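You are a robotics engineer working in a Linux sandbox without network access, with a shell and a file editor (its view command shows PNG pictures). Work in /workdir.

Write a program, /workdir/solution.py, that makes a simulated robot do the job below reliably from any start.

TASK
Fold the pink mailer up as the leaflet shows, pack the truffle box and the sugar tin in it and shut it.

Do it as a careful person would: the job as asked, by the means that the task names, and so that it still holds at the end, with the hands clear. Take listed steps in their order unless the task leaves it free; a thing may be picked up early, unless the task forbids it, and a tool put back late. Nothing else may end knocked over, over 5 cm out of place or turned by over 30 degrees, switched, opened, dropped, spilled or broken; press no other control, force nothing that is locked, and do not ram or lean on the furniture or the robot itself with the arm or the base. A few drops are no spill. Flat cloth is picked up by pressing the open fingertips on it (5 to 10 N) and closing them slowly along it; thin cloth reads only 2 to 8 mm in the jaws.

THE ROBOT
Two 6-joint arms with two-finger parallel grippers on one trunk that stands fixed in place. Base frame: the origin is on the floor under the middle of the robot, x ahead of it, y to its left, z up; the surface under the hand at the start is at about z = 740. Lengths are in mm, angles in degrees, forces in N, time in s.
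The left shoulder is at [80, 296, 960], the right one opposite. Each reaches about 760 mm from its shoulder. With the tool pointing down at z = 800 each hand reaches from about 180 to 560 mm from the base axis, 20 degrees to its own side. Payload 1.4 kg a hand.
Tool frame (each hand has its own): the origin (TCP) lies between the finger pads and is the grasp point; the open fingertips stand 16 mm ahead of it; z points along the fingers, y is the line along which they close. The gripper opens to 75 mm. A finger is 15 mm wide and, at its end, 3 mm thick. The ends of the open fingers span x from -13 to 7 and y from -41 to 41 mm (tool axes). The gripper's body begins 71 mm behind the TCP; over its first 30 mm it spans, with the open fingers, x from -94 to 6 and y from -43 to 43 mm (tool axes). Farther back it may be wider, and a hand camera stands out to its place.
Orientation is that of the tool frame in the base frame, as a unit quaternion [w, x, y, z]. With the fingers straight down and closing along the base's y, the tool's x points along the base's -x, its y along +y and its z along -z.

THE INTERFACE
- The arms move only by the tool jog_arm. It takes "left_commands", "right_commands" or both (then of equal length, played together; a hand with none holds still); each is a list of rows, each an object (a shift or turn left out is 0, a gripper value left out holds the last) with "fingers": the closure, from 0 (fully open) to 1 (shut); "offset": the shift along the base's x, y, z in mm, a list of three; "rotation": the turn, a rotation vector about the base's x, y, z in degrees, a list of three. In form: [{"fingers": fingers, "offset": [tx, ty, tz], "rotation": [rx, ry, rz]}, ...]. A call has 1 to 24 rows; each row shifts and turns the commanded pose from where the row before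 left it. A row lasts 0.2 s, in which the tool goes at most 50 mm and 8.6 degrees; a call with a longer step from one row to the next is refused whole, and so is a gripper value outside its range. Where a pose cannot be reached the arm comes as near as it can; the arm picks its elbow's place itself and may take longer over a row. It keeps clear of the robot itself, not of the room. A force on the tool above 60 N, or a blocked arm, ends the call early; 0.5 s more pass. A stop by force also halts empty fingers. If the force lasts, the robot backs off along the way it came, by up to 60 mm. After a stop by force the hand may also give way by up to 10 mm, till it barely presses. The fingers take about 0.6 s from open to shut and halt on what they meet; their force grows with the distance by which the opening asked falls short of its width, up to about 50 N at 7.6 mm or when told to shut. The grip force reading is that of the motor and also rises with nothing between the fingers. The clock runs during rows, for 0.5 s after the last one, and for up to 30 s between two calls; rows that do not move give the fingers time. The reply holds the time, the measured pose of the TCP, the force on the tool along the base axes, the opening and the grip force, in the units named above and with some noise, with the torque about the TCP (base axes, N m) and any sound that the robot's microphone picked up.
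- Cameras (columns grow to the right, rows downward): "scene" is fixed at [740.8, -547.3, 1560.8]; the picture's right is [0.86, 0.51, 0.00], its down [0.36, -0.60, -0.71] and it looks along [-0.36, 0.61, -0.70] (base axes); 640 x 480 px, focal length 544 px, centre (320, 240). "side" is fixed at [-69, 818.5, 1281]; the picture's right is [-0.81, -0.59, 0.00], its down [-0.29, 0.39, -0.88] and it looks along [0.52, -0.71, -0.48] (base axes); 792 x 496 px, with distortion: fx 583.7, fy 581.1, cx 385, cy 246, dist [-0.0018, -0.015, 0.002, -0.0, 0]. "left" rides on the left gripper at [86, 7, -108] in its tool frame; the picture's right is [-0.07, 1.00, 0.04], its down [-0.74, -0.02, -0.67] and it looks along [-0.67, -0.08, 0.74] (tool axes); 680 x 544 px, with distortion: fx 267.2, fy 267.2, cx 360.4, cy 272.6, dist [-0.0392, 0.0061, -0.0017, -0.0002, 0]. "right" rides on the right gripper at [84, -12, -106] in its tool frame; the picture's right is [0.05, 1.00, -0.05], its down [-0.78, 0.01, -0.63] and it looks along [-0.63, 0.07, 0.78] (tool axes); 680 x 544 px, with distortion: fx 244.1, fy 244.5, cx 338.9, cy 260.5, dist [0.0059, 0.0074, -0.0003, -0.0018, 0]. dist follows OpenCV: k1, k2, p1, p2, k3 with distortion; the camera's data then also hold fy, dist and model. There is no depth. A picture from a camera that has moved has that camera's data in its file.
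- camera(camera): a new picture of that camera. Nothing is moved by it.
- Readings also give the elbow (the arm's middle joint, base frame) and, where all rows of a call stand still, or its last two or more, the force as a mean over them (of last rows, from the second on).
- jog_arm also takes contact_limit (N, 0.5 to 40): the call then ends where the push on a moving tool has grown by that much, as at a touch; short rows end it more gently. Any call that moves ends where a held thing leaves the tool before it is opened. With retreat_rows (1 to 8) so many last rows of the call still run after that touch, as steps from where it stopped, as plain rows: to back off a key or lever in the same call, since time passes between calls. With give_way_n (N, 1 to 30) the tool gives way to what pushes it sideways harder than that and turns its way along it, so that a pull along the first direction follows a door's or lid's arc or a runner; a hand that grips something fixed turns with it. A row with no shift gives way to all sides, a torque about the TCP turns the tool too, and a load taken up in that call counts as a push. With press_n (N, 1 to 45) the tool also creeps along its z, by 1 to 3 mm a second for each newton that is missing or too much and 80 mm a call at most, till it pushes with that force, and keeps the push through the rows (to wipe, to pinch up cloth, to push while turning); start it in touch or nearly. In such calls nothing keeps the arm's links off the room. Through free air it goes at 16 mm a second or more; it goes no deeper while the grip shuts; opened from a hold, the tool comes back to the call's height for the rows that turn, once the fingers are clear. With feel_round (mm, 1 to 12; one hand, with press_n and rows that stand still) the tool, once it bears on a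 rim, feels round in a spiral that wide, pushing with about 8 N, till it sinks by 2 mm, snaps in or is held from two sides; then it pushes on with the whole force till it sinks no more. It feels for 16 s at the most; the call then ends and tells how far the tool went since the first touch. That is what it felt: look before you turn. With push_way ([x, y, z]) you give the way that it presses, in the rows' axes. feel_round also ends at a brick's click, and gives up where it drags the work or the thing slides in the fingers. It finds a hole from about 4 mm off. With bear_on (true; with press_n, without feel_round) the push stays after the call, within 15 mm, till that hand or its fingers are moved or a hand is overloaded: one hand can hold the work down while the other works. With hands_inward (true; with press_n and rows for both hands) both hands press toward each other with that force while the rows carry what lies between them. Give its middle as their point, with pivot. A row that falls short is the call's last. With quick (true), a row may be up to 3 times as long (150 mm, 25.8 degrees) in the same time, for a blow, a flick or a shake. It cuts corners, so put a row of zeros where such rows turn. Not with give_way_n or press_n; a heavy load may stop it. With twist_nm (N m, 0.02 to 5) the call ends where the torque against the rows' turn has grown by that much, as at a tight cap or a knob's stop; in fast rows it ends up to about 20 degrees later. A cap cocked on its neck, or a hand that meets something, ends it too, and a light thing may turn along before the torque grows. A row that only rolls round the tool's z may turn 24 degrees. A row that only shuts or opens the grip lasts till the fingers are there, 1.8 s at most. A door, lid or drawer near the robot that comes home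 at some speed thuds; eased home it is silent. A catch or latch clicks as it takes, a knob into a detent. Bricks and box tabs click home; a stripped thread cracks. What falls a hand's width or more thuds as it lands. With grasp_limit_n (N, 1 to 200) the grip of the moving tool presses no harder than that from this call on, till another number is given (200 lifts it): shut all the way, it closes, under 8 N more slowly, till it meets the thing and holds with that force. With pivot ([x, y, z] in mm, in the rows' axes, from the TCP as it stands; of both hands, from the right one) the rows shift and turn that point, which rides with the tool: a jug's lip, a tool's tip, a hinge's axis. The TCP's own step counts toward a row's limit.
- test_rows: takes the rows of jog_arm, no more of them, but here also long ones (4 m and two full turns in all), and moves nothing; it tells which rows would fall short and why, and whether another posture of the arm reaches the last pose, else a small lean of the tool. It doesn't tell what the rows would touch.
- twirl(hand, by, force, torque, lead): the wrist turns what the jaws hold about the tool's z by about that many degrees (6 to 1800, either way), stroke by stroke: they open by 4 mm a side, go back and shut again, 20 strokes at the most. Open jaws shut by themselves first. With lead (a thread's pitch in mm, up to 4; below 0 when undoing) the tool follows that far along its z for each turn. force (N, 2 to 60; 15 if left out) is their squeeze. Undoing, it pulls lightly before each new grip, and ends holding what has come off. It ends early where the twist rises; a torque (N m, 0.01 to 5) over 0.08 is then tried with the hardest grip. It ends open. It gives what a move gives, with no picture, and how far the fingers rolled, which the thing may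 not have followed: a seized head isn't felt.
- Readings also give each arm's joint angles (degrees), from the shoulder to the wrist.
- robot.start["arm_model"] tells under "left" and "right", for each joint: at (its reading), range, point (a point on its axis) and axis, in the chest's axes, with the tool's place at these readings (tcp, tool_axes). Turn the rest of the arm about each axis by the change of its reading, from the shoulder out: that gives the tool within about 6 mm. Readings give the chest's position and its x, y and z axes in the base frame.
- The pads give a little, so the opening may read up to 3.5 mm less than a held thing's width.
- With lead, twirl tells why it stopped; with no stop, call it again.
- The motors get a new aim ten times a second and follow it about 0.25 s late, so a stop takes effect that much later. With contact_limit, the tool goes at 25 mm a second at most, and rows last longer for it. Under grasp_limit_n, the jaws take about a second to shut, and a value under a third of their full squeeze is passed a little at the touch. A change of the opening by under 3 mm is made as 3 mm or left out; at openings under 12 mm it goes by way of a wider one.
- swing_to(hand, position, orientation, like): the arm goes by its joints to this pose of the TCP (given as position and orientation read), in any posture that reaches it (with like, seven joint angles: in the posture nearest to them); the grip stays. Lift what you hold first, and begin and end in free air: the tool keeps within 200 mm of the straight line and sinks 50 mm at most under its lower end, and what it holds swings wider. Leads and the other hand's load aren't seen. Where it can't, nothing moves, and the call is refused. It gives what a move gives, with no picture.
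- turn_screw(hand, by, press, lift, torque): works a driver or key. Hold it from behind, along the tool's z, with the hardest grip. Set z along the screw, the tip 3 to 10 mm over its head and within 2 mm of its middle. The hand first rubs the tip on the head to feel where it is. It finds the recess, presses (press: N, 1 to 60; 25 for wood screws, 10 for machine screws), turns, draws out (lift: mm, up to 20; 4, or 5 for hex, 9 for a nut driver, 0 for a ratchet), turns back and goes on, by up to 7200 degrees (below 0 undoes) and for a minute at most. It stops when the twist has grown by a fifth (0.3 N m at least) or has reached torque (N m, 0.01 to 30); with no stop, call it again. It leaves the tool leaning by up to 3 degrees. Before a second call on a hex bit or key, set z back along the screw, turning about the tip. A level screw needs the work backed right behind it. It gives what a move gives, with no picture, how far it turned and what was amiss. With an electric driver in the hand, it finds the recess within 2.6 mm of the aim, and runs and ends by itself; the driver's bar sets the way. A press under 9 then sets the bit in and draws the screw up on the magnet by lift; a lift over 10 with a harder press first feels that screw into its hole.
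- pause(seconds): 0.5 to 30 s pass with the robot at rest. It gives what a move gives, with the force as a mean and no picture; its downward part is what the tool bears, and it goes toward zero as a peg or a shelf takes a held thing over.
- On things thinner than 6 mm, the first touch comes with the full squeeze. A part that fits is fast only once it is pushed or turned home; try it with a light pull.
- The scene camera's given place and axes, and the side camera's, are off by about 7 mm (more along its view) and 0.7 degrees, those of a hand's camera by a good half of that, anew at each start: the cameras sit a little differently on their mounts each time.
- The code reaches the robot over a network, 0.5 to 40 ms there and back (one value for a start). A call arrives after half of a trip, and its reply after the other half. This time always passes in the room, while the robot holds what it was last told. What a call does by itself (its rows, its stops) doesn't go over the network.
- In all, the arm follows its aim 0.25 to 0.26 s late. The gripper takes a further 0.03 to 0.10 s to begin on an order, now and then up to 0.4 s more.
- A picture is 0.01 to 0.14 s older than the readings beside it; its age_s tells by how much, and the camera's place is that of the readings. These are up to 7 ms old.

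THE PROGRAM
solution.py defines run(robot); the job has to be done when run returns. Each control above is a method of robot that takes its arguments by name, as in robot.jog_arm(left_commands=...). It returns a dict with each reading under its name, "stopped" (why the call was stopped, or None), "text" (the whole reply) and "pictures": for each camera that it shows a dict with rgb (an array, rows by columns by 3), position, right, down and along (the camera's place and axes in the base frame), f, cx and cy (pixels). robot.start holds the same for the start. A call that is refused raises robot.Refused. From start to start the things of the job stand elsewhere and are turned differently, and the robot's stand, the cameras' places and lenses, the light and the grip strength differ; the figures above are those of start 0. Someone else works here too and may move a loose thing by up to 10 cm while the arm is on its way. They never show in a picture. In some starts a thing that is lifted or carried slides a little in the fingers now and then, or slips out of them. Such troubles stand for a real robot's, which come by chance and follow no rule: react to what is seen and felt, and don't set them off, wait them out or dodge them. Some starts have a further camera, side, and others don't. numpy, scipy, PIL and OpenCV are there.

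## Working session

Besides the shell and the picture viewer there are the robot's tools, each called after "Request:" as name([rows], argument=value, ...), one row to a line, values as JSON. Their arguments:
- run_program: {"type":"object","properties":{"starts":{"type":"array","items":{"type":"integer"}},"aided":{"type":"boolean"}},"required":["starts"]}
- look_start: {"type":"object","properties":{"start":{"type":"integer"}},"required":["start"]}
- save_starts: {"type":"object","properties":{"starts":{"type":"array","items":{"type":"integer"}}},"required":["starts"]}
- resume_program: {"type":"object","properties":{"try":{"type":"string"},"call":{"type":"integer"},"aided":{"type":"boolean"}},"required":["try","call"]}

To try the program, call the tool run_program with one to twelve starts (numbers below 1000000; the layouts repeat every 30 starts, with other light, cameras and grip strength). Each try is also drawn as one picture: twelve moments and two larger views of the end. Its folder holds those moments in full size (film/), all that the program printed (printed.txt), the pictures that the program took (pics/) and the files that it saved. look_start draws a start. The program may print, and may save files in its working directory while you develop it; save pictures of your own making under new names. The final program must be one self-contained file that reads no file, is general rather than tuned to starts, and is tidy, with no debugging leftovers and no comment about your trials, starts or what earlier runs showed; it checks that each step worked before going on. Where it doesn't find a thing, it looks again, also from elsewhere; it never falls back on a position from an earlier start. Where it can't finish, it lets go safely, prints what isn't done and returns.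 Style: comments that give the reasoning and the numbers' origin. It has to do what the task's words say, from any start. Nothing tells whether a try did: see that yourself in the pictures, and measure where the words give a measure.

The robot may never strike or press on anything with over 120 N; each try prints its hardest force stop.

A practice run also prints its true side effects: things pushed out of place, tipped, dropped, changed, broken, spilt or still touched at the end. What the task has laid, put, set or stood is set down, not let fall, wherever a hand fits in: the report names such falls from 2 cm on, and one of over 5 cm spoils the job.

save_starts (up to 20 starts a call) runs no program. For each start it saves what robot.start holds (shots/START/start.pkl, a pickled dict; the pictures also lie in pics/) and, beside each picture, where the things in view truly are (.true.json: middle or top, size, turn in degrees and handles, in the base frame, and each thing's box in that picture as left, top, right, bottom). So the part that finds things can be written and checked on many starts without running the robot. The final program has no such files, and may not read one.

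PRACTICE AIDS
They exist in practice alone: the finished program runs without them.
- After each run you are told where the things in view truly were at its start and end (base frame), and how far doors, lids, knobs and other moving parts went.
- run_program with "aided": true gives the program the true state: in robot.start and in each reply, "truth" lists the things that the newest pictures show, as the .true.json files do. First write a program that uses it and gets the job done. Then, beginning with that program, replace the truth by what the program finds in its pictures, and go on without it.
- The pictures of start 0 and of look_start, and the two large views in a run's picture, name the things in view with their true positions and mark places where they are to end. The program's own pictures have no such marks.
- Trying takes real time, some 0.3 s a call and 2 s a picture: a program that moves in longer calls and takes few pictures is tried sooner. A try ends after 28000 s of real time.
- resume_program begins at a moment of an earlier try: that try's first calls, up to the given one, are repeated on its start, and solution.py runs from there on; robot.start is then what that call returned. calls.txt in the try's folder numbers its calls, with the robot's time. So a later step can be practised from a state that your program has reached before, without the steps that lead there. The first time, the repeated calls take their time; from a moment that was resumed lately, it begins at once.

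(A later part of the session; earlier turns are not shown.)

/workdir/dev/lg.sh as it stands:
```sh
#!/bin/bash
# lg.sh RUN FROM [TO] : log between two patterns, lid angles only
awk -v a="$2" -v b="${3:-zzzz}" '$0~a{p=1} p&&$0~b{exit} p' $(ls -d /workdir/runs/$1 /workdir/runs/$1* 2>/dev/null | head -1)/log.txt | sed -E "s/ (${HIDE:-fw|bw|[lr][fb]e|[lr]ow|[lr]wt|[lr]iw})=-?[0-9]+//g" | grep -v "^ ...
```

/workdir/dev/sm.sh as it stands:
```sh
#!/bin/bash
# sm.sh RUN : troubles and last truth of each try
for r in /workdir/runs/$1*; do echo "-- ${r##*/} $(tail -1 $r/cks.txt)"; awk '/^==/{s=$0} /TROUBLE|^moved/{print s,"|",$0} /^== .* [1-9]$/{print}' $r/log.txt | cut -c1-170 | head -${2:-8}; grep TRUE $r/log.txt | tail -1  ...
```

```bash
cd /workdir/dev; ./sm.sh 122; cat ../src/e_motion.py
```

```text
-- 122_start38 cal 62 118
 | TROUBLE no free way for the left arm run do_job settle drag_to bring travel
 | TROUBLE no free way for the left arm run do_job settle drag_to bring travel
 | TROUBLE no free way for the left arm run do_job settle drag_to bring travel
 | TROUBLE no free way for the left arm run do_job settle drag_to bring travel
 | TROUBLE no free way for the left arm run do_job settle drag_to bring travel
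 | TROUBLE 5 attempts to lift the left back ear have failed <module> run main go run do_job
-- 122_start43 til 574 1058
 #574 TRUE [421, -3, 737] -92 fw=89 l=92 tf=88 lfe=90 low=90 lwt=94 liw=86 llw=95 rfe=90 row=90 rwt=92 riw=87 rlw=94
-- 122_start47 til 566 1034
 #566 TRUE [416, 3, 748] -91 fw=89 l=92 tf=88 lfe=90 low=90 lwt=94 liw=85 llw=97 rfe=90 row=90 rwt=92 riw=88 rlw=94
-- 122_start49 til 591 1057
 #591 TRUE [423, -2, 741] -92 fw=89 l=92 tf=88 lfe=90 low=90 lwt=94 liw=86 llw=94 rfe=90 rwt=92 riw=88 rlw=95
-- 122_start51 rrow 329 572
== close the right side 0 | TROUBLE the mailer is not as it was expected act close_side plumb_walls set_up look look
== close the right side 0 | TROUBLE the mailer is not as it was expected persist recover relocate inspect look look
== close the right side 0 | TROUBLE the mailer is not as it was expected persist recover relocate inspect look look
== close the right side 0 | TROUBLE the mailer is not as it was expected persist recover relocate inspect look look
 #365 TRUE [397, 11, 746] -100 bw=87 lfe=88 lbe=99 low=46 lwt=4 liw=31 rfe=90 rbe=90 row=89 rwt=9 riw=46
-- 122_start52 til 573 1040
 #573 TRUE [406, -9, 742] -92 fw=89 l=92 tf=88 lfe=90 lbe=90 low=90 lwt=94 liw=86 llw=95 rfe=90 rwt=92 riw=87 rlw=95
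-- 122_start55 til 596 1060
 #596 TRUE [406, -1, 747] -92 fw=89 l=92 tf=88 lfe=90 lbe=90 low=90 lwt=94 liw=86 llw=95 rfe=90 rwt=93 rlw=95
-- 122_start57 til 575 1000
 #575 TRUE [414, -3, 740] -94 fw=89 l=92 tf=88 lfe=90 low=90 lwt=94 liw=86 llw=96 rfe=90 row=90 rwt=92 riw=87 rlw=97
-- 122_start75 cls 408 694
== pack the truffle box 0 | TROUBLE the hands find no room run do_job act pack pick_up choose
== pack the truffle box 0 | TROUBLE no free way for the left arm act pack pick_up pull_nearer bring travel
== pack the truffle box 1
 #422 TRUE [447, -5, 743] -88 fw=89 lfe=90 lbe=90 low=90 lwt=93 liw=86 llw=1 rfe=90 rwt=92 riw=87 rlw=1
-- 122_start76 til 579 1022
 #579 TRUE [409, -5, 742] -95 fw=89 l=92 tf=88 lfe=90 lbe=90 low=90 lwt=94 liw=86 llw=97 rfe=90 rwt=92 rlw=94
# ------------------------------------------------------------------------------------------------
# Moving.  The joints are springs, so a push is made by commanding each joint beyond its place by
# torque / stiffness, and it is felt from how far the joints stay behind their command.
# ------------------------------------------------------------------------------------------------

STIFFNESS = np.radians([80, 80, 80, 10, 10, 10])  # N m per degree, from pressing on the table
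FRICTION_LAG = vec(0.16, 0.32, 0.26, 0.3, 0.24, 0.2)  # degrees by which a moving joint trails
OPEN = 75.0
JAW_STEP = 3.1  # the jaws make no smaller steps
TIP = vec(2, 0, 16)  # the middle of the fingers' ends
PAD = vec(1, 0, 8)  # where shut jaws bear on card
PALM = vec(6, 0, -64)  # the edge of the gripper's body between the fingers


class Aim:
    """A waypoint: the tool point `at` lies at `point` and pushes with `force`; the jaws are `gap` apart."""

    def __init__(self, point, axes, gap, at=TIP, force=(0, 0, 0)):
        self.point, self.axes, self.gap = vec(*point), axes, gap
        self.at, self.force = vec(*at), vec(*force)
        self.pose = pose_of(axes, self.point - axes @ self.at)
        self.shapes = {}

    def but(self, shift=0, **changes):
        given = dict(point=self.point + shift, axes=self.axes, gap=self.gap, at=self.at, force=self.force)
        return Aim(**given | changes)

    def slack(self, shift=0):
        return self.but(shift, force=(0, 0, 0))

    def carried(self, change):
        turn = change[:3, :3]
        return self.but(point=place(change, self.point), axes=turn @ self.axes, force=turn @ self.force)

    def toward(self, other, share):
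        def mix(first, second):
            return first + (second - first) * share

        gap = mix(self.gap, other.gap)
        return Aim(mix(place(self.pose, other.at), other.point),
                   rot(rotvec_of(other.axes @ self.axes.T) * share) @ self.axes,
                   gap if abs(gap - other.gap) > JAW_STEP else other.gap, other.at, mix(self.force, other.force))


def tool_axes(camera_heading, lean=(0, 0)):
    """Fingers down, the camera toward a heading, then the wrist leant by so many degrees along x and y."""
    return rot((-lean[1], lean[0], 0)) @ rot_z(camera_heading) @ np.diag([1.0, -1, -1])


def balls(*stations):
    """A row of touching balls through stations (x, y, z, radius)."""
    return np.vstack([steps(vec(*a), vec(*b), max(4, 0.4 * (a[3] + b[3]))) for a, b in zip(stations, stations[1:])])


# The robot's shape as balls, from the given sizes and from pictures.  A finger is a three-cornered
# plate: its edge on the camera's side runs along z, the other at 45 degrees.
FINGER_BALLS = np.vstack([balls((5.7, 1.3, 14.7, 1.3), (-4, 11, -48, 11)),
                          balls((-1.5, 1.3, 14.7, 1.3), (-30, 6, -22, 6), (-52, 9, -43, 10), (-82, 12, -58, 15))])
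HAND_BALLS = np.vstack([*(balls((-82, y, -68, 13), (-6, y, -68, 13)) for y in (-30, 0, 30)),
                        balls((-44, 0, -166, 29), (-44, 0, -100, 29)), balls((-10, 0, -120, 9), (75, 0, -120, 9)),
                        [(90, 0, -116, 24)]])
LINK_BALLS = [balls((0, 0, 130, 33), (0, 0, 264, 38)), balls((0, 0, 0, 48), (60, 0, 60, 48), (110, 0, 60, 30), (245, 0, 60, 30)),
              vec((0, 0, 0, 36), (74, 0, 50, 32), (74, 0, 70, 32))]
FINGERS = 2 * len(FINGER_BALLS)
GRIPPER = FINGERS + len(HAND_BALLS)
RADII = np.vstack([FINGER_BALLS, FINGER_BALLS, HAND_BALLS, *LINK_BALLS])[:, 3]


def arm_balls(side, q, gap):
    """The balls' centres: first the fingers, then the rest of the hand, then the links."""
    *links, _, tool = link_poses(side, q)
    finger = FINGER_BALLS + vec(0, gap / 2, 0, 0)
    parts = [(tool, np.vstack([finger, finger * vec(1, -1, 1, 1), HAND_BALLS])), *zip(links, LINK_BALLS)]
    return np.vstack([place(pose, part[:, :3]) for pose, part in parts])


class Arm:
    """One arm: what it was told, what it reads, and where it truly is."""

    def __init__(self, side, reply):
        self.side, self.sign = side, SIDES[side]
        self.calibration = Calibration(side)
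        self.correction = np.eye(4)
        self.way_out, self.load, self.taken_at = [], None, None
        self.lag, self.trim = np.zeros(6), np.zeros(6)
        self.read(reply)
        self.told_gap = self.gap
        self.start_afresh()

    def read(self, reply):
        w, x, y, z = reply[f"{self.side}_orientation"]
        self.reading = pose_of(Rotation.from_quat([x, y, z, w]).as_matrix(), reply[f"{self.side}_position"])
        self.joints = solve_joints(self.side, self.reading)[0]
        self.gap = reply[f"{self.side}_width"]

    def start_afresh(self):
        self.told, self.wanted, self.lag = self.reading, self.joints, np.zeros(6)
        self.aim_here()

    def aim_here(self):
        pose = self.correction @ self.calibration.true_pose(self.wanted)
        self.aim = Aim(place(pose, TIP), pose[:3, :3], self.told_gap)

    @property
    def pose(self):
        return self.correction @ self.calibration.true_pose(self.joints, self.aim.force, self.aim.at)

    @property
    def point(self):
        return place(self.pose, self.aim.at)

    @property
    def push(self):
        """The force that the tool exerts, good to a newton or two."""
        behind = (solve_joints(self.side, self.told)[0] - self.lag - self.trim - self.joints) / FRICTION_LAG
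        slopes = levers(self.side, self.joints, self.aim.at)[0] / (STIFFNESS * FRICTION_LAG)[:, None]
        return np.linalg.lstsq(slopes, behind, rcond=None)[0]

    @property
    def lack(self):
        """The force with which the joints' springs pull the tool toward its aim, beyond the one that was planned."""
        slopes = levers(self.side, self.joints, self.aim.at)[0]
        return np.linalg.solve(1000 * np.radians(slopes.T / STIFFNESS @ slopes), self.aim.point - self.point)

    def joints_for(self, aim):
        """What the joints should read at an aim, what to add for its force, and the room to the limits."""
        q, room = solve_joints(self.side, inverse(self.correction) @ aim.pose)
        wanted = self.calibration.reading(np.maximum(q, JOINT_LOW), aim.force, aim.at)
        spring = levers(self.side, q, aim.at)[0] @ aim.force / STIFFNESS
        return wanted, spring, min(room, (wanted + spring - JOINT_LOW).min(), (JOINT_HIGH - wanted - spring).min())

    def shape_at(self, aim):
        """The arm's balls where they are and where they are commanded to be, and its room to its own limits.
        The robot keeps itself clear by the commanded posture, keeps its hands 160 mm ahead of its middle,
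        and takes an arm for blocked whose joint stays some 20 degrees behind."""
        if self.side not in aim.shapes:
            wanted, spring, joint_room = self.joints_for(aim)
            q = solve_joints(self.side, inverse(self.correction) @ aim.pose)[0]
            told = arm_balls(self.side, wanted + spring, aim.gap)
            room = min(2 * joint_room, 4 * (17 - np.abs(spring).max()),
                       (told[:, 0] - RADII)[np.r_[:GRIPPER, -3:0]].min() - 160)
            aim.shapes[self.side] = (place(self.correction, arm_balls(self.side, q, aim.gap)), told,
                                     room if joint_room > -1 else joint_room - 50)
        return aim.shapes[self.side]

    def row_to(self, aim):
        wanted, spring, _ = self.joints_for(aim)
        self.lag = np.clip(self.lag + 2 * (wanted - self.wanted), -FRICTION_LAG, FRICTION_LAG)
        change = change_between(self.told, tool_pose(self.side, wanted + spring + self.lag + self.trim))
        change /= max(1, norm(change[:3]) / 49, norm(change[3:]) / 8.5)
        self.told = pose_of(rot(change[3:]) @ self.told[:3, :3], self.told[:3, 3] + change[:3])
        self.aim, self.wanted = aim, wanted
        gap = 0 if self.load else aim.gap
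        if abs(gap - self.told_gap) > JAW_STEP or gap == 0:
            self.told_gap = gap
        return {"offset": change[:3].tolist(), "rotation": change[3:].tolist(),
                "fingers": float(np.clip(1 - self.told_gap / OPEN, 0, 1))}


class Rig:
    """Both arms and the cameras, with what is known of the things that they must keep clear of."""

    def __init__(self, robot):
        self.robot = robot
        self.left, self.right = self.arms = [Arm(side, robot.start) for side in SIDES]
        self.fixed_cameras = [name for name in ("scene", "side") if name in robot.start["pictures"]]
        self.fixed_poses = {}
        self.mailer, self.surroundings = None, None
        self.goods, self.packed, self.dropped = {}, {}, {}  # on the table, in the mailer, and yet to be found again
        self.clicks, self.latched, self.attempt = 0, [], 0

    @property
    def table(self):
        return self.mailer.middle[2] - HALF_CARD

    def other(self, arm):
        return self.left if arm is self.right else self.right

    def take(self, reply):
        for arm in self.arms:
            arm.read(reply)
        self.clicks += reply["text"].count("click")

    def follow(self, paths, speed=30, rest=0, **options):
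        """Runs arms through their lists of aims side by side, at `speed` millimetres a row."""
        rows = [{arm: arm.aim for arm in paths}]
        for i in range(max(len(path) for path in paths.values())):
            legs = {arm: (rows[-1][arm], path[min(i, len(path) - 1)]) for arm, path in paths.items()}
            # A newton of push is some 4 mm of command.
            count = math.ceil(max(max(norm(end.point - place(start.pose, end.at)) / speed, 0.5,
                                      norm(end.force - start.force) * 4 / max(speed, 10),
                                      norm(rotvec_of(end.axes @ start.axes.T)) / min(7.5, speed))
                                  for start, end in legs.values()) - 1e-6)
            rows += [{arm: start.toward(end, (k + 1) / count) for arm, (start, end) in legs.items()} for k in range(count)]
        rows = rows[1:] + rows[-1:] * rest
        for first in range(0, len(rows), 24):
            reply = self.robot.jog_arm(**options, **{
                f"{arm.side}_commands": [arm.row_to(row[arm]) for row in rows[first:first + 24]] for arm in paths})
            self.take(reply)
            stopped = reply["stopped"] or ("out of reach" if "short" in reply["text"] else "")
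            if stopped:
                debug(stopped, reply["left_contact_force"], reply["right_contact_force"])
                holding = {arm: [arm.aim] for arm in self.arms if arm.aim.force.any()}
                for arm in self.arms:
                    arm.start_afresh()
                if "left the tool" not in stopped or any(arm.load for arm in self.arms):
                    raise Trouble(f"a move ended early: {stopped}")
                # Card that gives way between the jaws also counts as a thing lost.
                done = first + int(re.search(r"row (\d+)", stopped)[1]) - 1
                return self.follow(holding | {arm: [row[arm] for row in rows[done:]] for arm in paths}, speed, **options)

    def move(self, arm, *aims, **options):
        self.follow({arm: aims}, **options)

    def room(self, arm, aim, beside=None, mailer=None, touching=()):
        """An arm's least spare room (about millimetres) at an aim, with the other arm at the aim `beside`.
        The fingers may touch the table, card that lies on it and the panels and goods named."""
        mailer = mailer or self.mailer
        centres, told, own_room = arm.shape_at(aim)
        if own_room < -50:
            return own_room
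        spare = [own_room, (centres[:, 2] - RADII)[FINGERS:].min() - self.table - 8,
                 (mailer.distance(centres[FINGERS:]) - RADII[FINGERS:]).min() - 3,
                 (mailer.distance(centres[:FINGERS], [*mailer.lying(), *touching]) - RADII[:FINGERS]).min() * 2]
        if self.surroundings:
            spare.append((self.surroundings.room(centres) - RADII).min() - 5)
        spare += [(cdist(centres, good.corners).min(1) - RADII).min() for name, good in self.goods.items() if name not in touching]
        if beside:
            others = self.other(arm).shape_at(beside)
            true, told = (cdist(*pair) - RADII - RADII[:, None] for pair in zip((centres, told), others))
            spare += [true.min() - 3, told[GRIPPER:].min() - 22, told[:, GRIPPER:].min() - 22]
        return min(spare)

    def travel(self, arm, goal):
        """Takes one arm through free air, joint by joint, by way of a detour if the straight way is blocked."""
        other, start = self.other(arm), arm.aim.slack()
        arm.correction = np.eye(4)

        def between(first, last):
            ends = [solve_joints(arm.side, inverse(arm.correction) @ aim.pose)[0] for aim in (first, last)]
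            poses = [arm.correction @ tool_pose(arm.side, q) for q in steps(*ends, 2.5)[1:-1]]
            return [Aim(place(pose, TIP), pose[:3, :3], last.gap) for pose in poses] + [last]

        def spare(aim):
            least = min(self.room(arm, aim, other.aim), place(aim.pose, TIP)[2] - self.table)
            if not arm.load:
                return least
            load = place(aim.pose, arm.load.corners)
            return min(least, self.mailer.distance(load).min(), self.surroundings.room(load).min(), load[:, 2].min() - self.table)

        def room_along(path, at_first, at_last, worst=-np.inf):
            # Near its ends a path can have no more room than they have.
            least = np.inf
            for k in sorted(range(len(path) - 1), key=lambda k: abs(k - len(path) / 2)):
                least = min(least, spare(path[k]) - min(30, at_first - 2 + 2 * k, at_last + 2 * (len(path) - k - 3)))
                if least < worst:
                    break
            return least

        def exits(aim):
            ways = [-aim.axes[:, 2], *itertools.product((-1, 0, 1), (-1, 0, 1), (0.4, 1.5))]
            ends = [end for end in (aim.but(90 * unit(way)) for way in ways) if arm.joints_for(end)[2] > 0]
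            ends.sort(key=lambda end: -room_along([*between(aim, end), end], spare(aim), np.inf))
            return [[], *([end] for end in ends[:4]), *([end, end.but(80 * EZ)] for end in ends[:1])]

        def routes():
            yield start, goal
            ways = itertools.product(exits(start), ([], [self.parked(arm)]), exits(goal))
            yield from sorted(([start, *out, *middle, *back[::-1], goal] for out, middle, back in ways), key=len)

        at_start, at_goal, best = spare(start), spare(goal), (-np.inf, None)
        for route in routes():
            if all(arm.joints_for(aim)[2] > -1 for aim in route[1:]):
                path = [aim for leg in zip(route, route[1:]) for aim in between(*leg)]
                best = max(best, (room_along(path, at_start, at_goal, best[0]), path), key=lambda entry: entry[0])
                if best[0] >= 0:
                    break
        if best[0] < 0: explain_travel(self, arm, best, at_start, at_goal)
        if best[1] is None or min(map(spare, best[1])) < min(0, at_start, at_goal) - 4:
            raise Trouble(f"no free way for the {arm.side} arm")
        # Every second point is a row, and the last rows slow down.
        *path, before, goal = start, *best[1]
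        self.move(arm, *path[1::2], *(before.toward(goal, share) for share in (0, 0.7, 1)), speed=48)
        # What is left of the miss in free air is the error in the robot's own weight compensation.
        arm.trim = arm.trim + 0.3 * (arm.wanted - arm.joints)

    def bring(self, goals):
        """Takes the arms to their goals in turn.  The second first makes way if it has to."""
        (first, goal), *_ = goals.items()
        if self.room(first, goal, self.other(first).aim) < min(15, self.room(first, goal)):
            self.park(self.other(first))
        for arm, goal in goals.items():
            self.travel(arm, goal)

    def parked(self, arm):
        return Aim((330, -340 * arm.sign, self.table + 200), tool_axes(180), arm.aim.gap)

    def park(self, *arms):
        for arm in arms:
            if norm(place(arm.aim.pose, TIP) - self.parked(arm).point) > 20:
                self.travel(arm, self.parked(arm))

    def fixed_view(self, name):
        """A fixed camera's picture, with its calibrated pose once that is known, and the arms masked."""
        view = View(self.robot.camera(camera=name)["pictures"][name])
        if name in self.fixed_poses:
            view.pose, view.anchor, view.doubt = self.fixed_poses[name], self.mailer.middle, vec(1, 1, 1, 0.3, 0.3, 0.2)
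        for arm in self.arms:
            view.hide(arm.shape_at(arm.aim)[0], RADII)
        return view

    def all_views(self):
        return [*map(self.fixed_view, self.fixed_cameras), *map(self.view, self.arms)]

    def view(self, arm):
        """A hand's picture, with the calibrated pose of its camera and the other arm masked."""
        view = View(self.robot.camera(camera=arm.side)["pictures"][arm.side])
        arm.correction = np.eye(4)
        view.side, view.joints, view.gap = arm.side, arm.joints, arm.gap
        view.mount = inverse(arm.reading) @ view.pose
        view.pose = arm.pose @ arm.calibration.mount(view.mount)
        view.anchor, view.doubt = arm.pose[:3, 3], vec(1.5, 1.5, 1.5, 0.35, 0.35, 0.35)
        view.hide(self.other(arm).shape_at(self.other(arm).aim)[0][GRIPPER:], RADII[GRIPPER:])
        return view
```

```bash
cd /workdir/dev; cat ../src/m_job.py; cat harness.py seq.py
```

```text
# ------------------------------------------------------------------------------------------------
# The job.  Each step has a test, made from what was last seen, heard or felt, and the next thing to
# do is always the first step that fails its test.
# ------------------------------------------------------------------------------------------------

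ATTEMPTS = 5


class Step:
    """What to do, the test for its being done, and the creases that are in doubt if it goes wrong."""

    def __init__(self, text, action, is_done, creases=()):
        self.text, self.action, self.is_done, self.creases = text, action, is_done, creases
        self.attempts = 0


def job_steps(rig):
    def fold(verb, name, wanted, least, action, arm, others=(), unless=()):
        """After two attempts the angle `least` will do.  A fold is not redone once those in `unless` are begun."""
        def is_done():
            return (rig.mailer.bend(name) >= (wanted if step.attempts < 2 else least)
                    or any(rig.mailer.bend(later) > 20 for later in unless))

        step = Step(f"{verb} the {name}", partial(action, rig, arm), is_done, sorted([name, *others], key=INDEX.get))
        return step

    front_ears = [f"{side} front ear" for side in SIDES]
    for arm in rig.arms:
        yield fold("lift", f"{arm.side} back ear", 12, 9, lift_back_ear, arm)
        yield fold("fold", f"{arm.side} back ear", 78, 72, crease_back_ear, arm)
    yield fold("lift", "front wall", 12, 9, lift_front_wall, rig.left)
    yield fold("fold", "front wall", 85, 78, crease_front_wall, rig.right, front_ears, front_ears)
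    for arm in rig.arms:
        yield fold("fold", f"{arm.side} front ear", 78, 72, crease_front_ear, arm, ["front wall"])
    for arm in rig.arms:
        yield fold("lift", f"{arm.side} inner wall", 24, 20, crease_side, arm, unless=[f"{arm.side} outer wall"])
    for arm in rig.arms:
        yield fold("raise", f"{arm.side} outer wall", 38, 34, raise_side, arm, [f"{arm.side} inner wall"])
    for arm in rig.arms[::-1]:
        yield Step(f"close the {arm.side} side", partial(close_side, rig, arm), partial(rig.latched.count, arm.side),
                   ["front wall", "back wall", f"{arm.side} outer wall", f"{arm.side} inner wall"])
    for name in (BOX, TIN):
        yield Step(f"pack the {name}", partial(pack, rig, name), partial(rig.packed.get, name))
    for arm in rig.arms[::-1]:
        yield fold("fold", f"{arm.side} lid wing", 85, 80, crease_wing, arm, ["lid"], ["lid", "tuck flap"])
    yield fold("fold", "tuck flap", 56, 50, crease_tuck, rig.right, ["lid"], ["lid"])
    # A lid only stays more than 66 degrees shut if its flap is inside.
    yield fold("tuck in", "lid", 66, 66, tuck_in, rig.right, ["tuck flap"])
    yield fold("press home", "lid", 90, 86, press_lid, rig.right, ["tuck flap"])


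def withdraw(rig, arm):
    """Stops pushing, opens the jaws unless they carry a good, and backs away from the card."""
    if arm.way_out:
        return let_go(rig, arm)
    here = Aim(place(arm.pose, TIP), arm.pose[:3, :3], arm.told_gap)
    free = here.but(gap=max(here.gap, min(arm.gap + 24, OPEN)))
    ways = (length * unit(up * EZ - here.axes[:, 2]) for length in (90, 50, 20, 0) for up in (0.8, 0, 3))
    away = choose(map(free.but, ways), lambda aim: [arm.shape_at(aim)[2]])
    near = rig.mailer.distance(arm.shape_at(here)[0][:FINGERS]).min() < 20 or here.point[2] < rig.table + 25
    rig.move(arm, here, *([free, free, away] if near else []), speed=15, **({} if arm.load else {"grasp_limit_n": 200}))


def recover(rig, creases):
    """Frees the hands after a mishap and finds out how things stand."""
    for arm in rig.arms:
        if arm.load and not is_held(arm):
            rig.dropped[arm.load.name], arm.load = arm.load.carried(arm.pose), None
    clear_hands(rig)
    relocate(rig, creases)
    for good in list(rig.dropped.values()):
        find_dropped(rig, good)
        del rig.dropped[good.name]


def persist(action, *arguments):
    """Tries an action a few times, and passes on the last trouble."""
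    for left in range(2, -1, -1):
        try:
            return action(*arguments)
        except Trouble as trouble:
            if not left:
                raise
            print(f"Trying again: {trouble}.")


def do_job(rig, job):
    persist(survey, rig)
    unsettled = False
    while step := next((step for step in job if not step.is_done()), None):
        if step.attempts == ATTEMPTS:
            raise Trouble(f"{ATTEMPTS} attempts to {step.text} have failed")
        rig.attempt, step.attempts = step.attempts, step.attempts + 1
        try:
            # A tray that could not be brought back to its place is worked on where it is.
            unsettled = rig.mailer.angles["lid"] < 20 and not (unsettled and rig.latched)
            if unsettled:
                settle(rig)
                unsettled = False
            step.action()
        except Trouble as trouble:
            print(f"Could not {step.text}: {trouble}.")
            persist(recover, rig, step.creases)


def clear_hands(rig):
    for arm in sorted(rig.arms, key=lambda arm: len(arm.way_out)):
        withdraw(rig, arm)
    for arm in rig.arms:
        if arm.load:
            set_down(rig, arm, arm.taken_at)
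    rig.park(*rig.arms)


def run(robot):
    rig = Rig(robot)
    job = list(job_steps(rig))
    try:
        do_job(rig, job)
        print("The mailer is folded, packed and shut.")
    except (Trouble, robot.Refused) as trouble:
        undone = [step.text for step in job if not (rig.mailer and step.is_done())]
        print(f"Giving up: {trouble}. Not done: {', '.join(undone)}.")
    try:
        if rig.mailer:
            persist(clear_hands, rig)
    except (Trouble, robot.Refused) as trouble:
        print(f"The hands could not be taken clear: {trouble}.")
# ---- development harness (not part of the final program) ----
import pickle, os, time, traceback
np.set_printoptions(precision=1,suppress=True,linewidth=200)
SHORT={p.name:''.join(w[0] for w in p.name.split()) for p in PANELS}
class Wrap:
    def __init__(s,robot,n=0): s.r=robot; s.start=robot.start; s.Refused=robot.Refused; s.n=n; s.truth={}; s.pics=[]; s.t=0
    def __getattr__(s,k):
        def f(**kw):
            s.n+=1; r=getattr(s.r,k)(**kw); s.t=r.get('t',s.t)
            if k=='camera': s.truth.update({t['name']:t for t in r.get('truth') or []}); s.pic=r['pictures'][kw['camera']]
            for l in r['text'].split('\n'):
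                if not l.startswith(('left_','right_','chest','t:')): open('texts.txt','a').write('%d %s\n'%(s.n,l[:300]))
                if re.search('sound|short|click|heard|thud|microph',l): debug('  #%d'%s.n,l[:200])
            return r
        return f
QUIET=()
FMT='%s=%.0f'
def angs(d): return ' '.join(FMT%(SHORT[k],v) for k,v in d.items() if abs(v)>.7 and SHORT[k] not in QUIET)
def truth(rig,*cams,tag='',use=False,keep=False):
    R=rig.robot
    if R.start.get('truth') is None: return {}
    if cams and not keep: R.truth={}
    for c in cams: R.camera(camera=c); cv2.imwrite('p%03d_%s.jpg'%(R.n,c),np.asarray(R.pic['rgb'],np.uint8)[...,::-1])
    m=R.truth.get('pink mailer'); A={p.name:R.truth['pink mailer '+p.name]['now'] for p in PANELS[1:] if 'pink mailer '+p.name in R.truth}
    if m: debug('  #%d TRUE'%R.n,tag,[int(v) for v in m['centre']],int(m['yaw']),m['tilt'] or '',angs(A))
    if use: rig.mailer=rig.mailer.folded(A)
    return A
def show(rig,arm,tag=''):
    M=rig.mailer; debug('  #%d'%rig.robot.n,tag,arm.side[0],place(inverse(M.pose),arm.point),'err',M.axes.T@(arm.point-arm.aim.point),'push',M.axes.T@arm.push,'w',arm.gap)
_look=look
def tangles(R): return {p.name:R.truth['pink mailer '+p.name]['now'] for p in PANELS[1:] if 'pink mailer '+p.name in R.truth}
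def look(rig,*arms,**kw):
    R=rig.robot; R.truth={}; guess=rig.mailer; got=[]
    def spy(f):
        def g(a):
            v=f(a); got.append(({**R.pic,'rgb':cv2.imencode('.png',np.asarray(R.pic['rgb'],np.uint8),[cv2.IMWRITE_PNG_COMPRESSION,1])[1]},getattr(a,'side',None),v.pose,v.anchor,np.packbits(v.hidden))); return v
        return g
    rig.view,rig.fixed_view=spy(rig.view),spy(rig.fixed_view); r=0
    try: r=_look(rig,*arms,**kw)
    finally:
        del rig.view,rig.fixed_view
        pickle.dump(dict(views=got,pose=guess.pose,angles=guess.angles,kw=kw,truth=R.truth,out=(rig.mailer.pose,rig.mailer.angles)),open('look%03d.pkl'%R.n,'wb'))
        M=rig.mailer; T=M.folded(tangles(R))
        debug('#%d look'%R.n,''.join(a.side[0] for a in arms),M.middle[:2],'%.1f'%heading(M.axes[:,0]),*['%s=%.0f'%(SHORT[k],M.bend(k))+('(%+.0f)'%(M.bend(k)-T.bend(k)) if R.truth else '') for k in kw.get('creases') or {}])
    return r
def pack_state(o):
    if isinstance(o,(list,tuple)): return type(o)(pack_state(x) for x in o)
    if isinstance(o,dict): return {k:pack_state(v) for k,v in o.items()}
    if type(o).__name__ in globals() and hasattr(o,'__dict__'): return {'__cls':type(o).__name__,**{k:pack_state(v) for k,v in o.__dict__.items() if k not in('robot','arms','shapes')}}
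    return o
def unpack_state(o):
    if isinstance(o,(list,tuple)): return type(o)(unpack_state(x) for x in o)
    if isinstance(o,dict):
        d={k:unpack_state(v) for k,v in o.items() if k!='__cls'}
        if '__cls' not in o: return d
        x=object.__new__(globals()[o['__cls']]); x.__dict__.update(d)
        if o['__cls']=='Aim': x.shapes={}
        if o['__cls']=='Mailer': x.__init__(x.pose,x.angles)
        return x
    return o
def save(rig,name):
    pickle.dump((rig.robot.n,pack_state(rig)),open('ck_%s.pkl'%name,'wb')); open('cks.txt','a').write('%s %d %.0f\n'%(name,rig.robot.n,rig.robot.t))
def restore(robot,run,name):
    import glob
    n,st=pickle.load(open(glob.glob('/workdir/runs/%s/ck_%s.pkl'%(run+'*'*(run[-1]!='/'),name))[0],'rb')); rig=unpack_state(st); rig.arms=[rig.left,rig.right]
    for a in rig.arms: a.__dict__.setdefault('load',None)
    for k,v in dict(surroundings=None,goods={},packed={},dropped={},latched=[],attempt=0,felt_lid=0,fixed_poses={}).items(): rig.__dict__.setdefault(k,v)
    if rig.surroundings: rig.surroundings.__dict__.setdefault('clear_of_slim',rig.surroundings.clear+200)
    if robot: rig.robot=Wrap(robot,n)
    return rig
VERBOSE=False
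def debug(*a):
    t=re.sub(' +',' ',' '.join(str({k:v for k,v in x.items() if isinstance(v,(int,float,str))} if isinstance(x,dict) else x) for x in a)).replace('[ ','[')
    open('log.txt','a').write(t+'\n')
    if VERBOSE: print(t)
def note(*a): open('notes.txt','a').write(' '.join(str({k:v for k,v in x.items() if isinstance(v,(int,float,str))} if isinstance(x,dict) else x) for x in a)+'\n')
_Step=Step.__init__
def _si(s,text,action,is_done,creases=()):
    def act():
        rig=action.args[0]; name=''.join(w[0] for w in text.split() if w!='the'); debug('==',text,rig.attempt)
        try: action()
        finally:
            if rig.robot.start.get('truth') is not None: truth(rig,'scene',keep=True)
        save(rig,name+(str(rig.attempt) if rig.attempt else ''))
        if not is_done(): print('not done:',text,angs({k:rig.mailer.angles[k] for k in creases}))
        if name==UNTIL: raise SystemExit(0)
    _Step(s,text,act,is_done,creases)
Step.__init__=_si; UNTIL=None
_survey=survey
def survey(rig):
    if rig.surroundings is None: _survey(rig); save(rig,'cal')
def go(rig):
    for a in rig.arms: a.read(rig.robot.start)
    global Rig; R0=Rig; Rig=lambda robot:rig
    try: _run(rig.robot)
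    finally: Rig=R0
_Tr=Trouble.__init__
def _ti(s,t): _Tr(s,t); debug('TROUBLE',t,*[f.name for f in traceback.extract_stack()[-7:-1]])
Trouble.__init__=_ti
def bname(i):
    n=len(FINGER_BALLS)
    if i<FINGERS: return 'f(%d,%d)'%(FINGER_BALLS[i%n,0],FINGER_BALLS[i%n,2])
    if i<GRIPPER: return 'h(%d,%d)'%(HAND_BALLS[i-FINGERS,0],HAND_BALLS[i-FINGERS,2])
    return 'link%d'%(i-len(RADII))
def why(rig,aims,M=None,touching=(),lim=10):
    M=M or rig.mailer; out=[]; sh=[a.shape_at(b) for a,b in aims.items()]
    for (c,told,own),al,(a,aim) in zip(sh,(touching,()),aims.items()):
        s=a.side[0]; w=a.joints_for(aim); out+=[(own,s+' own %s'%np.round(w[0]+w[1]).astype(int))]
        d=(c[:,2]-RADII)[FINGERS:]-rig.table-8; out+=[(d.min(),s+' table '+bname(d.argmin()+FINGERS))]
        for p in PANELS:
            d=M.distance(c,[n for n in PANEL if n!=p.name])-RADII; d[FINGERS:]-=3; d[:FINGERS]*=2
            if p.name in [*M.lying(),*al]: d[:FINGERS]=99
            out+=[(d.min(),s+' %s %s'%(SHORT[p.name],bname(d.argmin())))]
    if len(sh)==2:
        for k in (0,1):
            d=cdist(sh[0][k],sh[1][k])-RADII-RADII[:,None]-(3,22)[k]
            if k: d[:GRIPPER,:GRIPPER]=99
            i,j=np.unravel_index(d.argmin(),d.shape); out+=[(d.min(),'arms %s %s'%(bname(i),bname(j)))]
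    return '; '.join('%.0f %s'%o for o in sorted(out)[:3] if o[0]<lim)
def whys(rig,arm,stroke,touching,hold=None,lim=8):
    last=None
    for i,(aim,st) in enumerate(stroke):
        w=why(rig,{arm:aim,**({rig.other(arm):hold} if hold else {})},st,touching,lim)
        if w and w!=last: print(' ',i,w)
        last=w
def explain(room,option):
    import sys
    f=sys._getframe(2).f_locals; debug('   room %.0f'%room,sys._getframe(2).f_code.co_name)
    if 'holder' not in f: return
    rig,arm=f['rig'],f['arm']
    if option is None: return
    plan,_,above,hold=option; W=[(why(rig,{arm:aim,rig.other(arm):braced(hold,aim)},st,f['touching'],6),i) for i,(aim,st) in enumerate(plan(rig.mailer))]
    W+=[(why(rig,{arm:aim,rig.other(arm):above},st,f['touching'],6),'above') for aim,st in coarse_first(plan(rig.mailer))[:2]]
    W=[(w,str(i)) for w,i in W]
    debug('  ',min(((int(w.split()[0]),i,w) for w,i in W if w),default='')[1:],place(inverse(rig.mailer.pose),hold.point)[:2],rig.mailer.axes.T@hold.axes[:,2]*10)
def explain_travel(rig,arm,best,a,b):
    if best[1] is None: return debug('   travel: none',a,b)
    o=rig.other(arm); r=[rig.room(arm,x,o.aim) for x in best[1]]; i=int(np.argmin(r))
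    debug('   travel %s %.0f ends %.0f %.0f at %d/%d'%(arm.side[0],best[0],a,b,i,len(r)),why(rig,{arm:best[1][i],o:o.aim},None,(),max(r[i]+3,3)))
_run=run
def run(robot):
    try: main(robot)
    except Exception as e: print('FAIL',repr(e),[(f.name,f.lineno) for f in traceback.extract_tb(e.__traceback__)][2:]); raise SystemExit(1)
CHUNK=0
_work=work
def work(rig,arm,*aims,**o):
    if len(aims)<10 or not CHUNK: return _work(rig,arm,*aims,**o)
    for i in range(0,len(aims),CHUNK):
        _work(rig,arm,*aims[i:i+CHUNK],**o); show(rig,arm); truth(rig,arm.side,*CAMS)
CAMS=()
_View=View.__init__
def _vi(s,p): _View(s,p); s.pic=p
View.__init__=_vi
def dump_views(name,views,**extra):
    pickle.dump(dict(views=[({**v.pic,'rgb':cv2.imencode('.png',np.asarray(v.pic['rgb'],np.uint8))[1]},getattr(v,'side',None),v.pose,v.anchor,np.packbits(v.hidden)) for v in views],**extra),open(name,'wb'))
def load_views(f):
    d=pickle.load(open(f,'rb')); V=[]
    for p,side,pose,anchor,hid in d['views']:
        v=View({**p,'rgb':cv2.imdecode(p['rgb'],1)}); v.side,v.pose,v.anchor=side,pose,anchor; v.hidden=np.unpackbits(hid)[:v.hidden.size].reshape(v.hidden.shape)
        v.doubt=vec(1.5,1.5,1.5,.35,.35,.35) if side else vec(1,1,1,.3,.3,.2)
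        V.append(v)
    return V,d
def seen(rig,arm,tag=''):
    "true tool pose relative to the mailer, from the hand's picture"
    v=rig.view(arm); v.doubt=v.doubt*4; M=rig.mailer.folded({p.name:rig.robot.truth['pink mailer '+p.name]['now'] for p in PANELS[1:] if 'pink mailer '+p.name in rig.robot.truth})
    s=[fit_mailer([v],M,.01) for _ in range(2)][-1][1]; T=inverse(M.pose)@v.pose@inverse(arm.calibration.mount(v.mount)); A=inverse(M.pose)@arm.aim.pose
    print('  #%d'%rig.robot.n,tag,'seen',place(T,arm.aim.at),'rot',change_between(A,T)[3:],'%.2f'%s,'est',place(inverse(M.pose),arm.point),'push',M.axes.T@arm.push,angs(M.angles))
def seen(rig,arm,tag='',_s=seen):
    c=arm.correction; _s(rig,arm,tag); arm.correction=c
def auto(robot,*cands):
    "restores the checkpoint whose arms stand as the robot's do now"
    import glob
    best=None
    for c in cands:
        for f in glob.glob('/workdir/runs/%s*/ck_%s.pkl'%tuple(c.split(':'))):
            rig=restore(robot,f.split('/')[-2]+'/../'+f.split('/')[-2],f.split('ck_')[-1][:-4]) if 0 else None
            n,st=pickle.load(open(f,'rb')); d=sum(norm(st[s]['reading'][:3,3]-robot.start[s+'_position']) for s in SIDES)
            if best is None or d<best[0]: best=(d,f)
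    assert best[0]<6,best
    return restore(robot,best[1].split('/')[-2]+'/',best[1].split('ck_')[-1][:-4])
```

```bash
cd /workdir/dev; cat ../runs/122_start38/log.txt | cut -c1-220 | head -40; echo; ./lg.sh 122_start75 400 | cut -c1-220; echo; ./lg.sh 122_start51 300 | cut -c1-220
```

```text
calibrated 16 1.0719616105804048
calibrated 16 1.3230489956347222
route [(array([418., 0.]), -90)]
sugar tin [396.1 -200.8 758.9] [397.8 -197.6 758.8] [49.7 49.7 18. ]
 #65 r [277.5 190.6 10.4] err [-0.8 -0.2 -0.6] push [-0.1 0.3 -0.3] w 74.8
width 47.6
load [2. -0.5 9.5] [2.2 -0.5 8.7] 0.014057279704609772
 travel: none 29.742780617227595 -51.30631612121505
TROUBLE no free way for the left arm run do_job settle drag_to bring travel
#83 look lr [456.9 135.3] -134.5 lbe=-1(+0)
route [(array([418., 0.]), -90)]
 travel: none 27.880552299159106 -51.08528680009789
TROUBLE no free way for the left arm run do_job settle drag_to bring travel
#96 look lr [456.9 135.3] -134.5 lbe=-1(+0)
route [(array([418., 0.]), -90)]
 travel: none 27.88055229915873 -51.043284820475435
TROUBLE no free way for the left arm run do_job settle drag_to bring travel
#109 look lr [456.9 135.4] -134.5 lbe=-1(+0)
route [(array([418., 0.]), -90)]
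 travel: none 27.880552299158907 -51.034722853403366
TROUBLE no free way for the left arm run do_job settle drag_to bring travel
#122 look lr [456.9 135.3] -134.5 lbe=-1(+0)
route [(array([418., 0.]), -90)]
 travel: none 27.88055229915875 -51.11161743911077
TROUBLE no free way for the left arm run do_job settle drag_to bring travel
#135 look lr [457. 135.3] -134.5 lbe=-1(+0)
TROUBLE 5 attempts to lift the left back ear have failed <module> run main go run do_job

 #400 TRUE [447, -4, 743] -89 rlw=1
#407 look lr [445.6 -5.8] -88.5 l=-2(+0)
 #408 TRUE [447, -5, 743] -88 llw=1 rlw=1
== pack the truffle box 0
 room -83 pick_up
TROUBLE the hands find no room run do_job act pack pick_up choose
 room -1 pull_nearer
 #409 TRUE [447, -5, 743] -88 llw=1 rlw=1
#421 look lr [445.3 -5.1] -88.6
== pack the truffle box 1
 #422 TRUE [447, -5, 743] -88 llw=1 rlw=1
```

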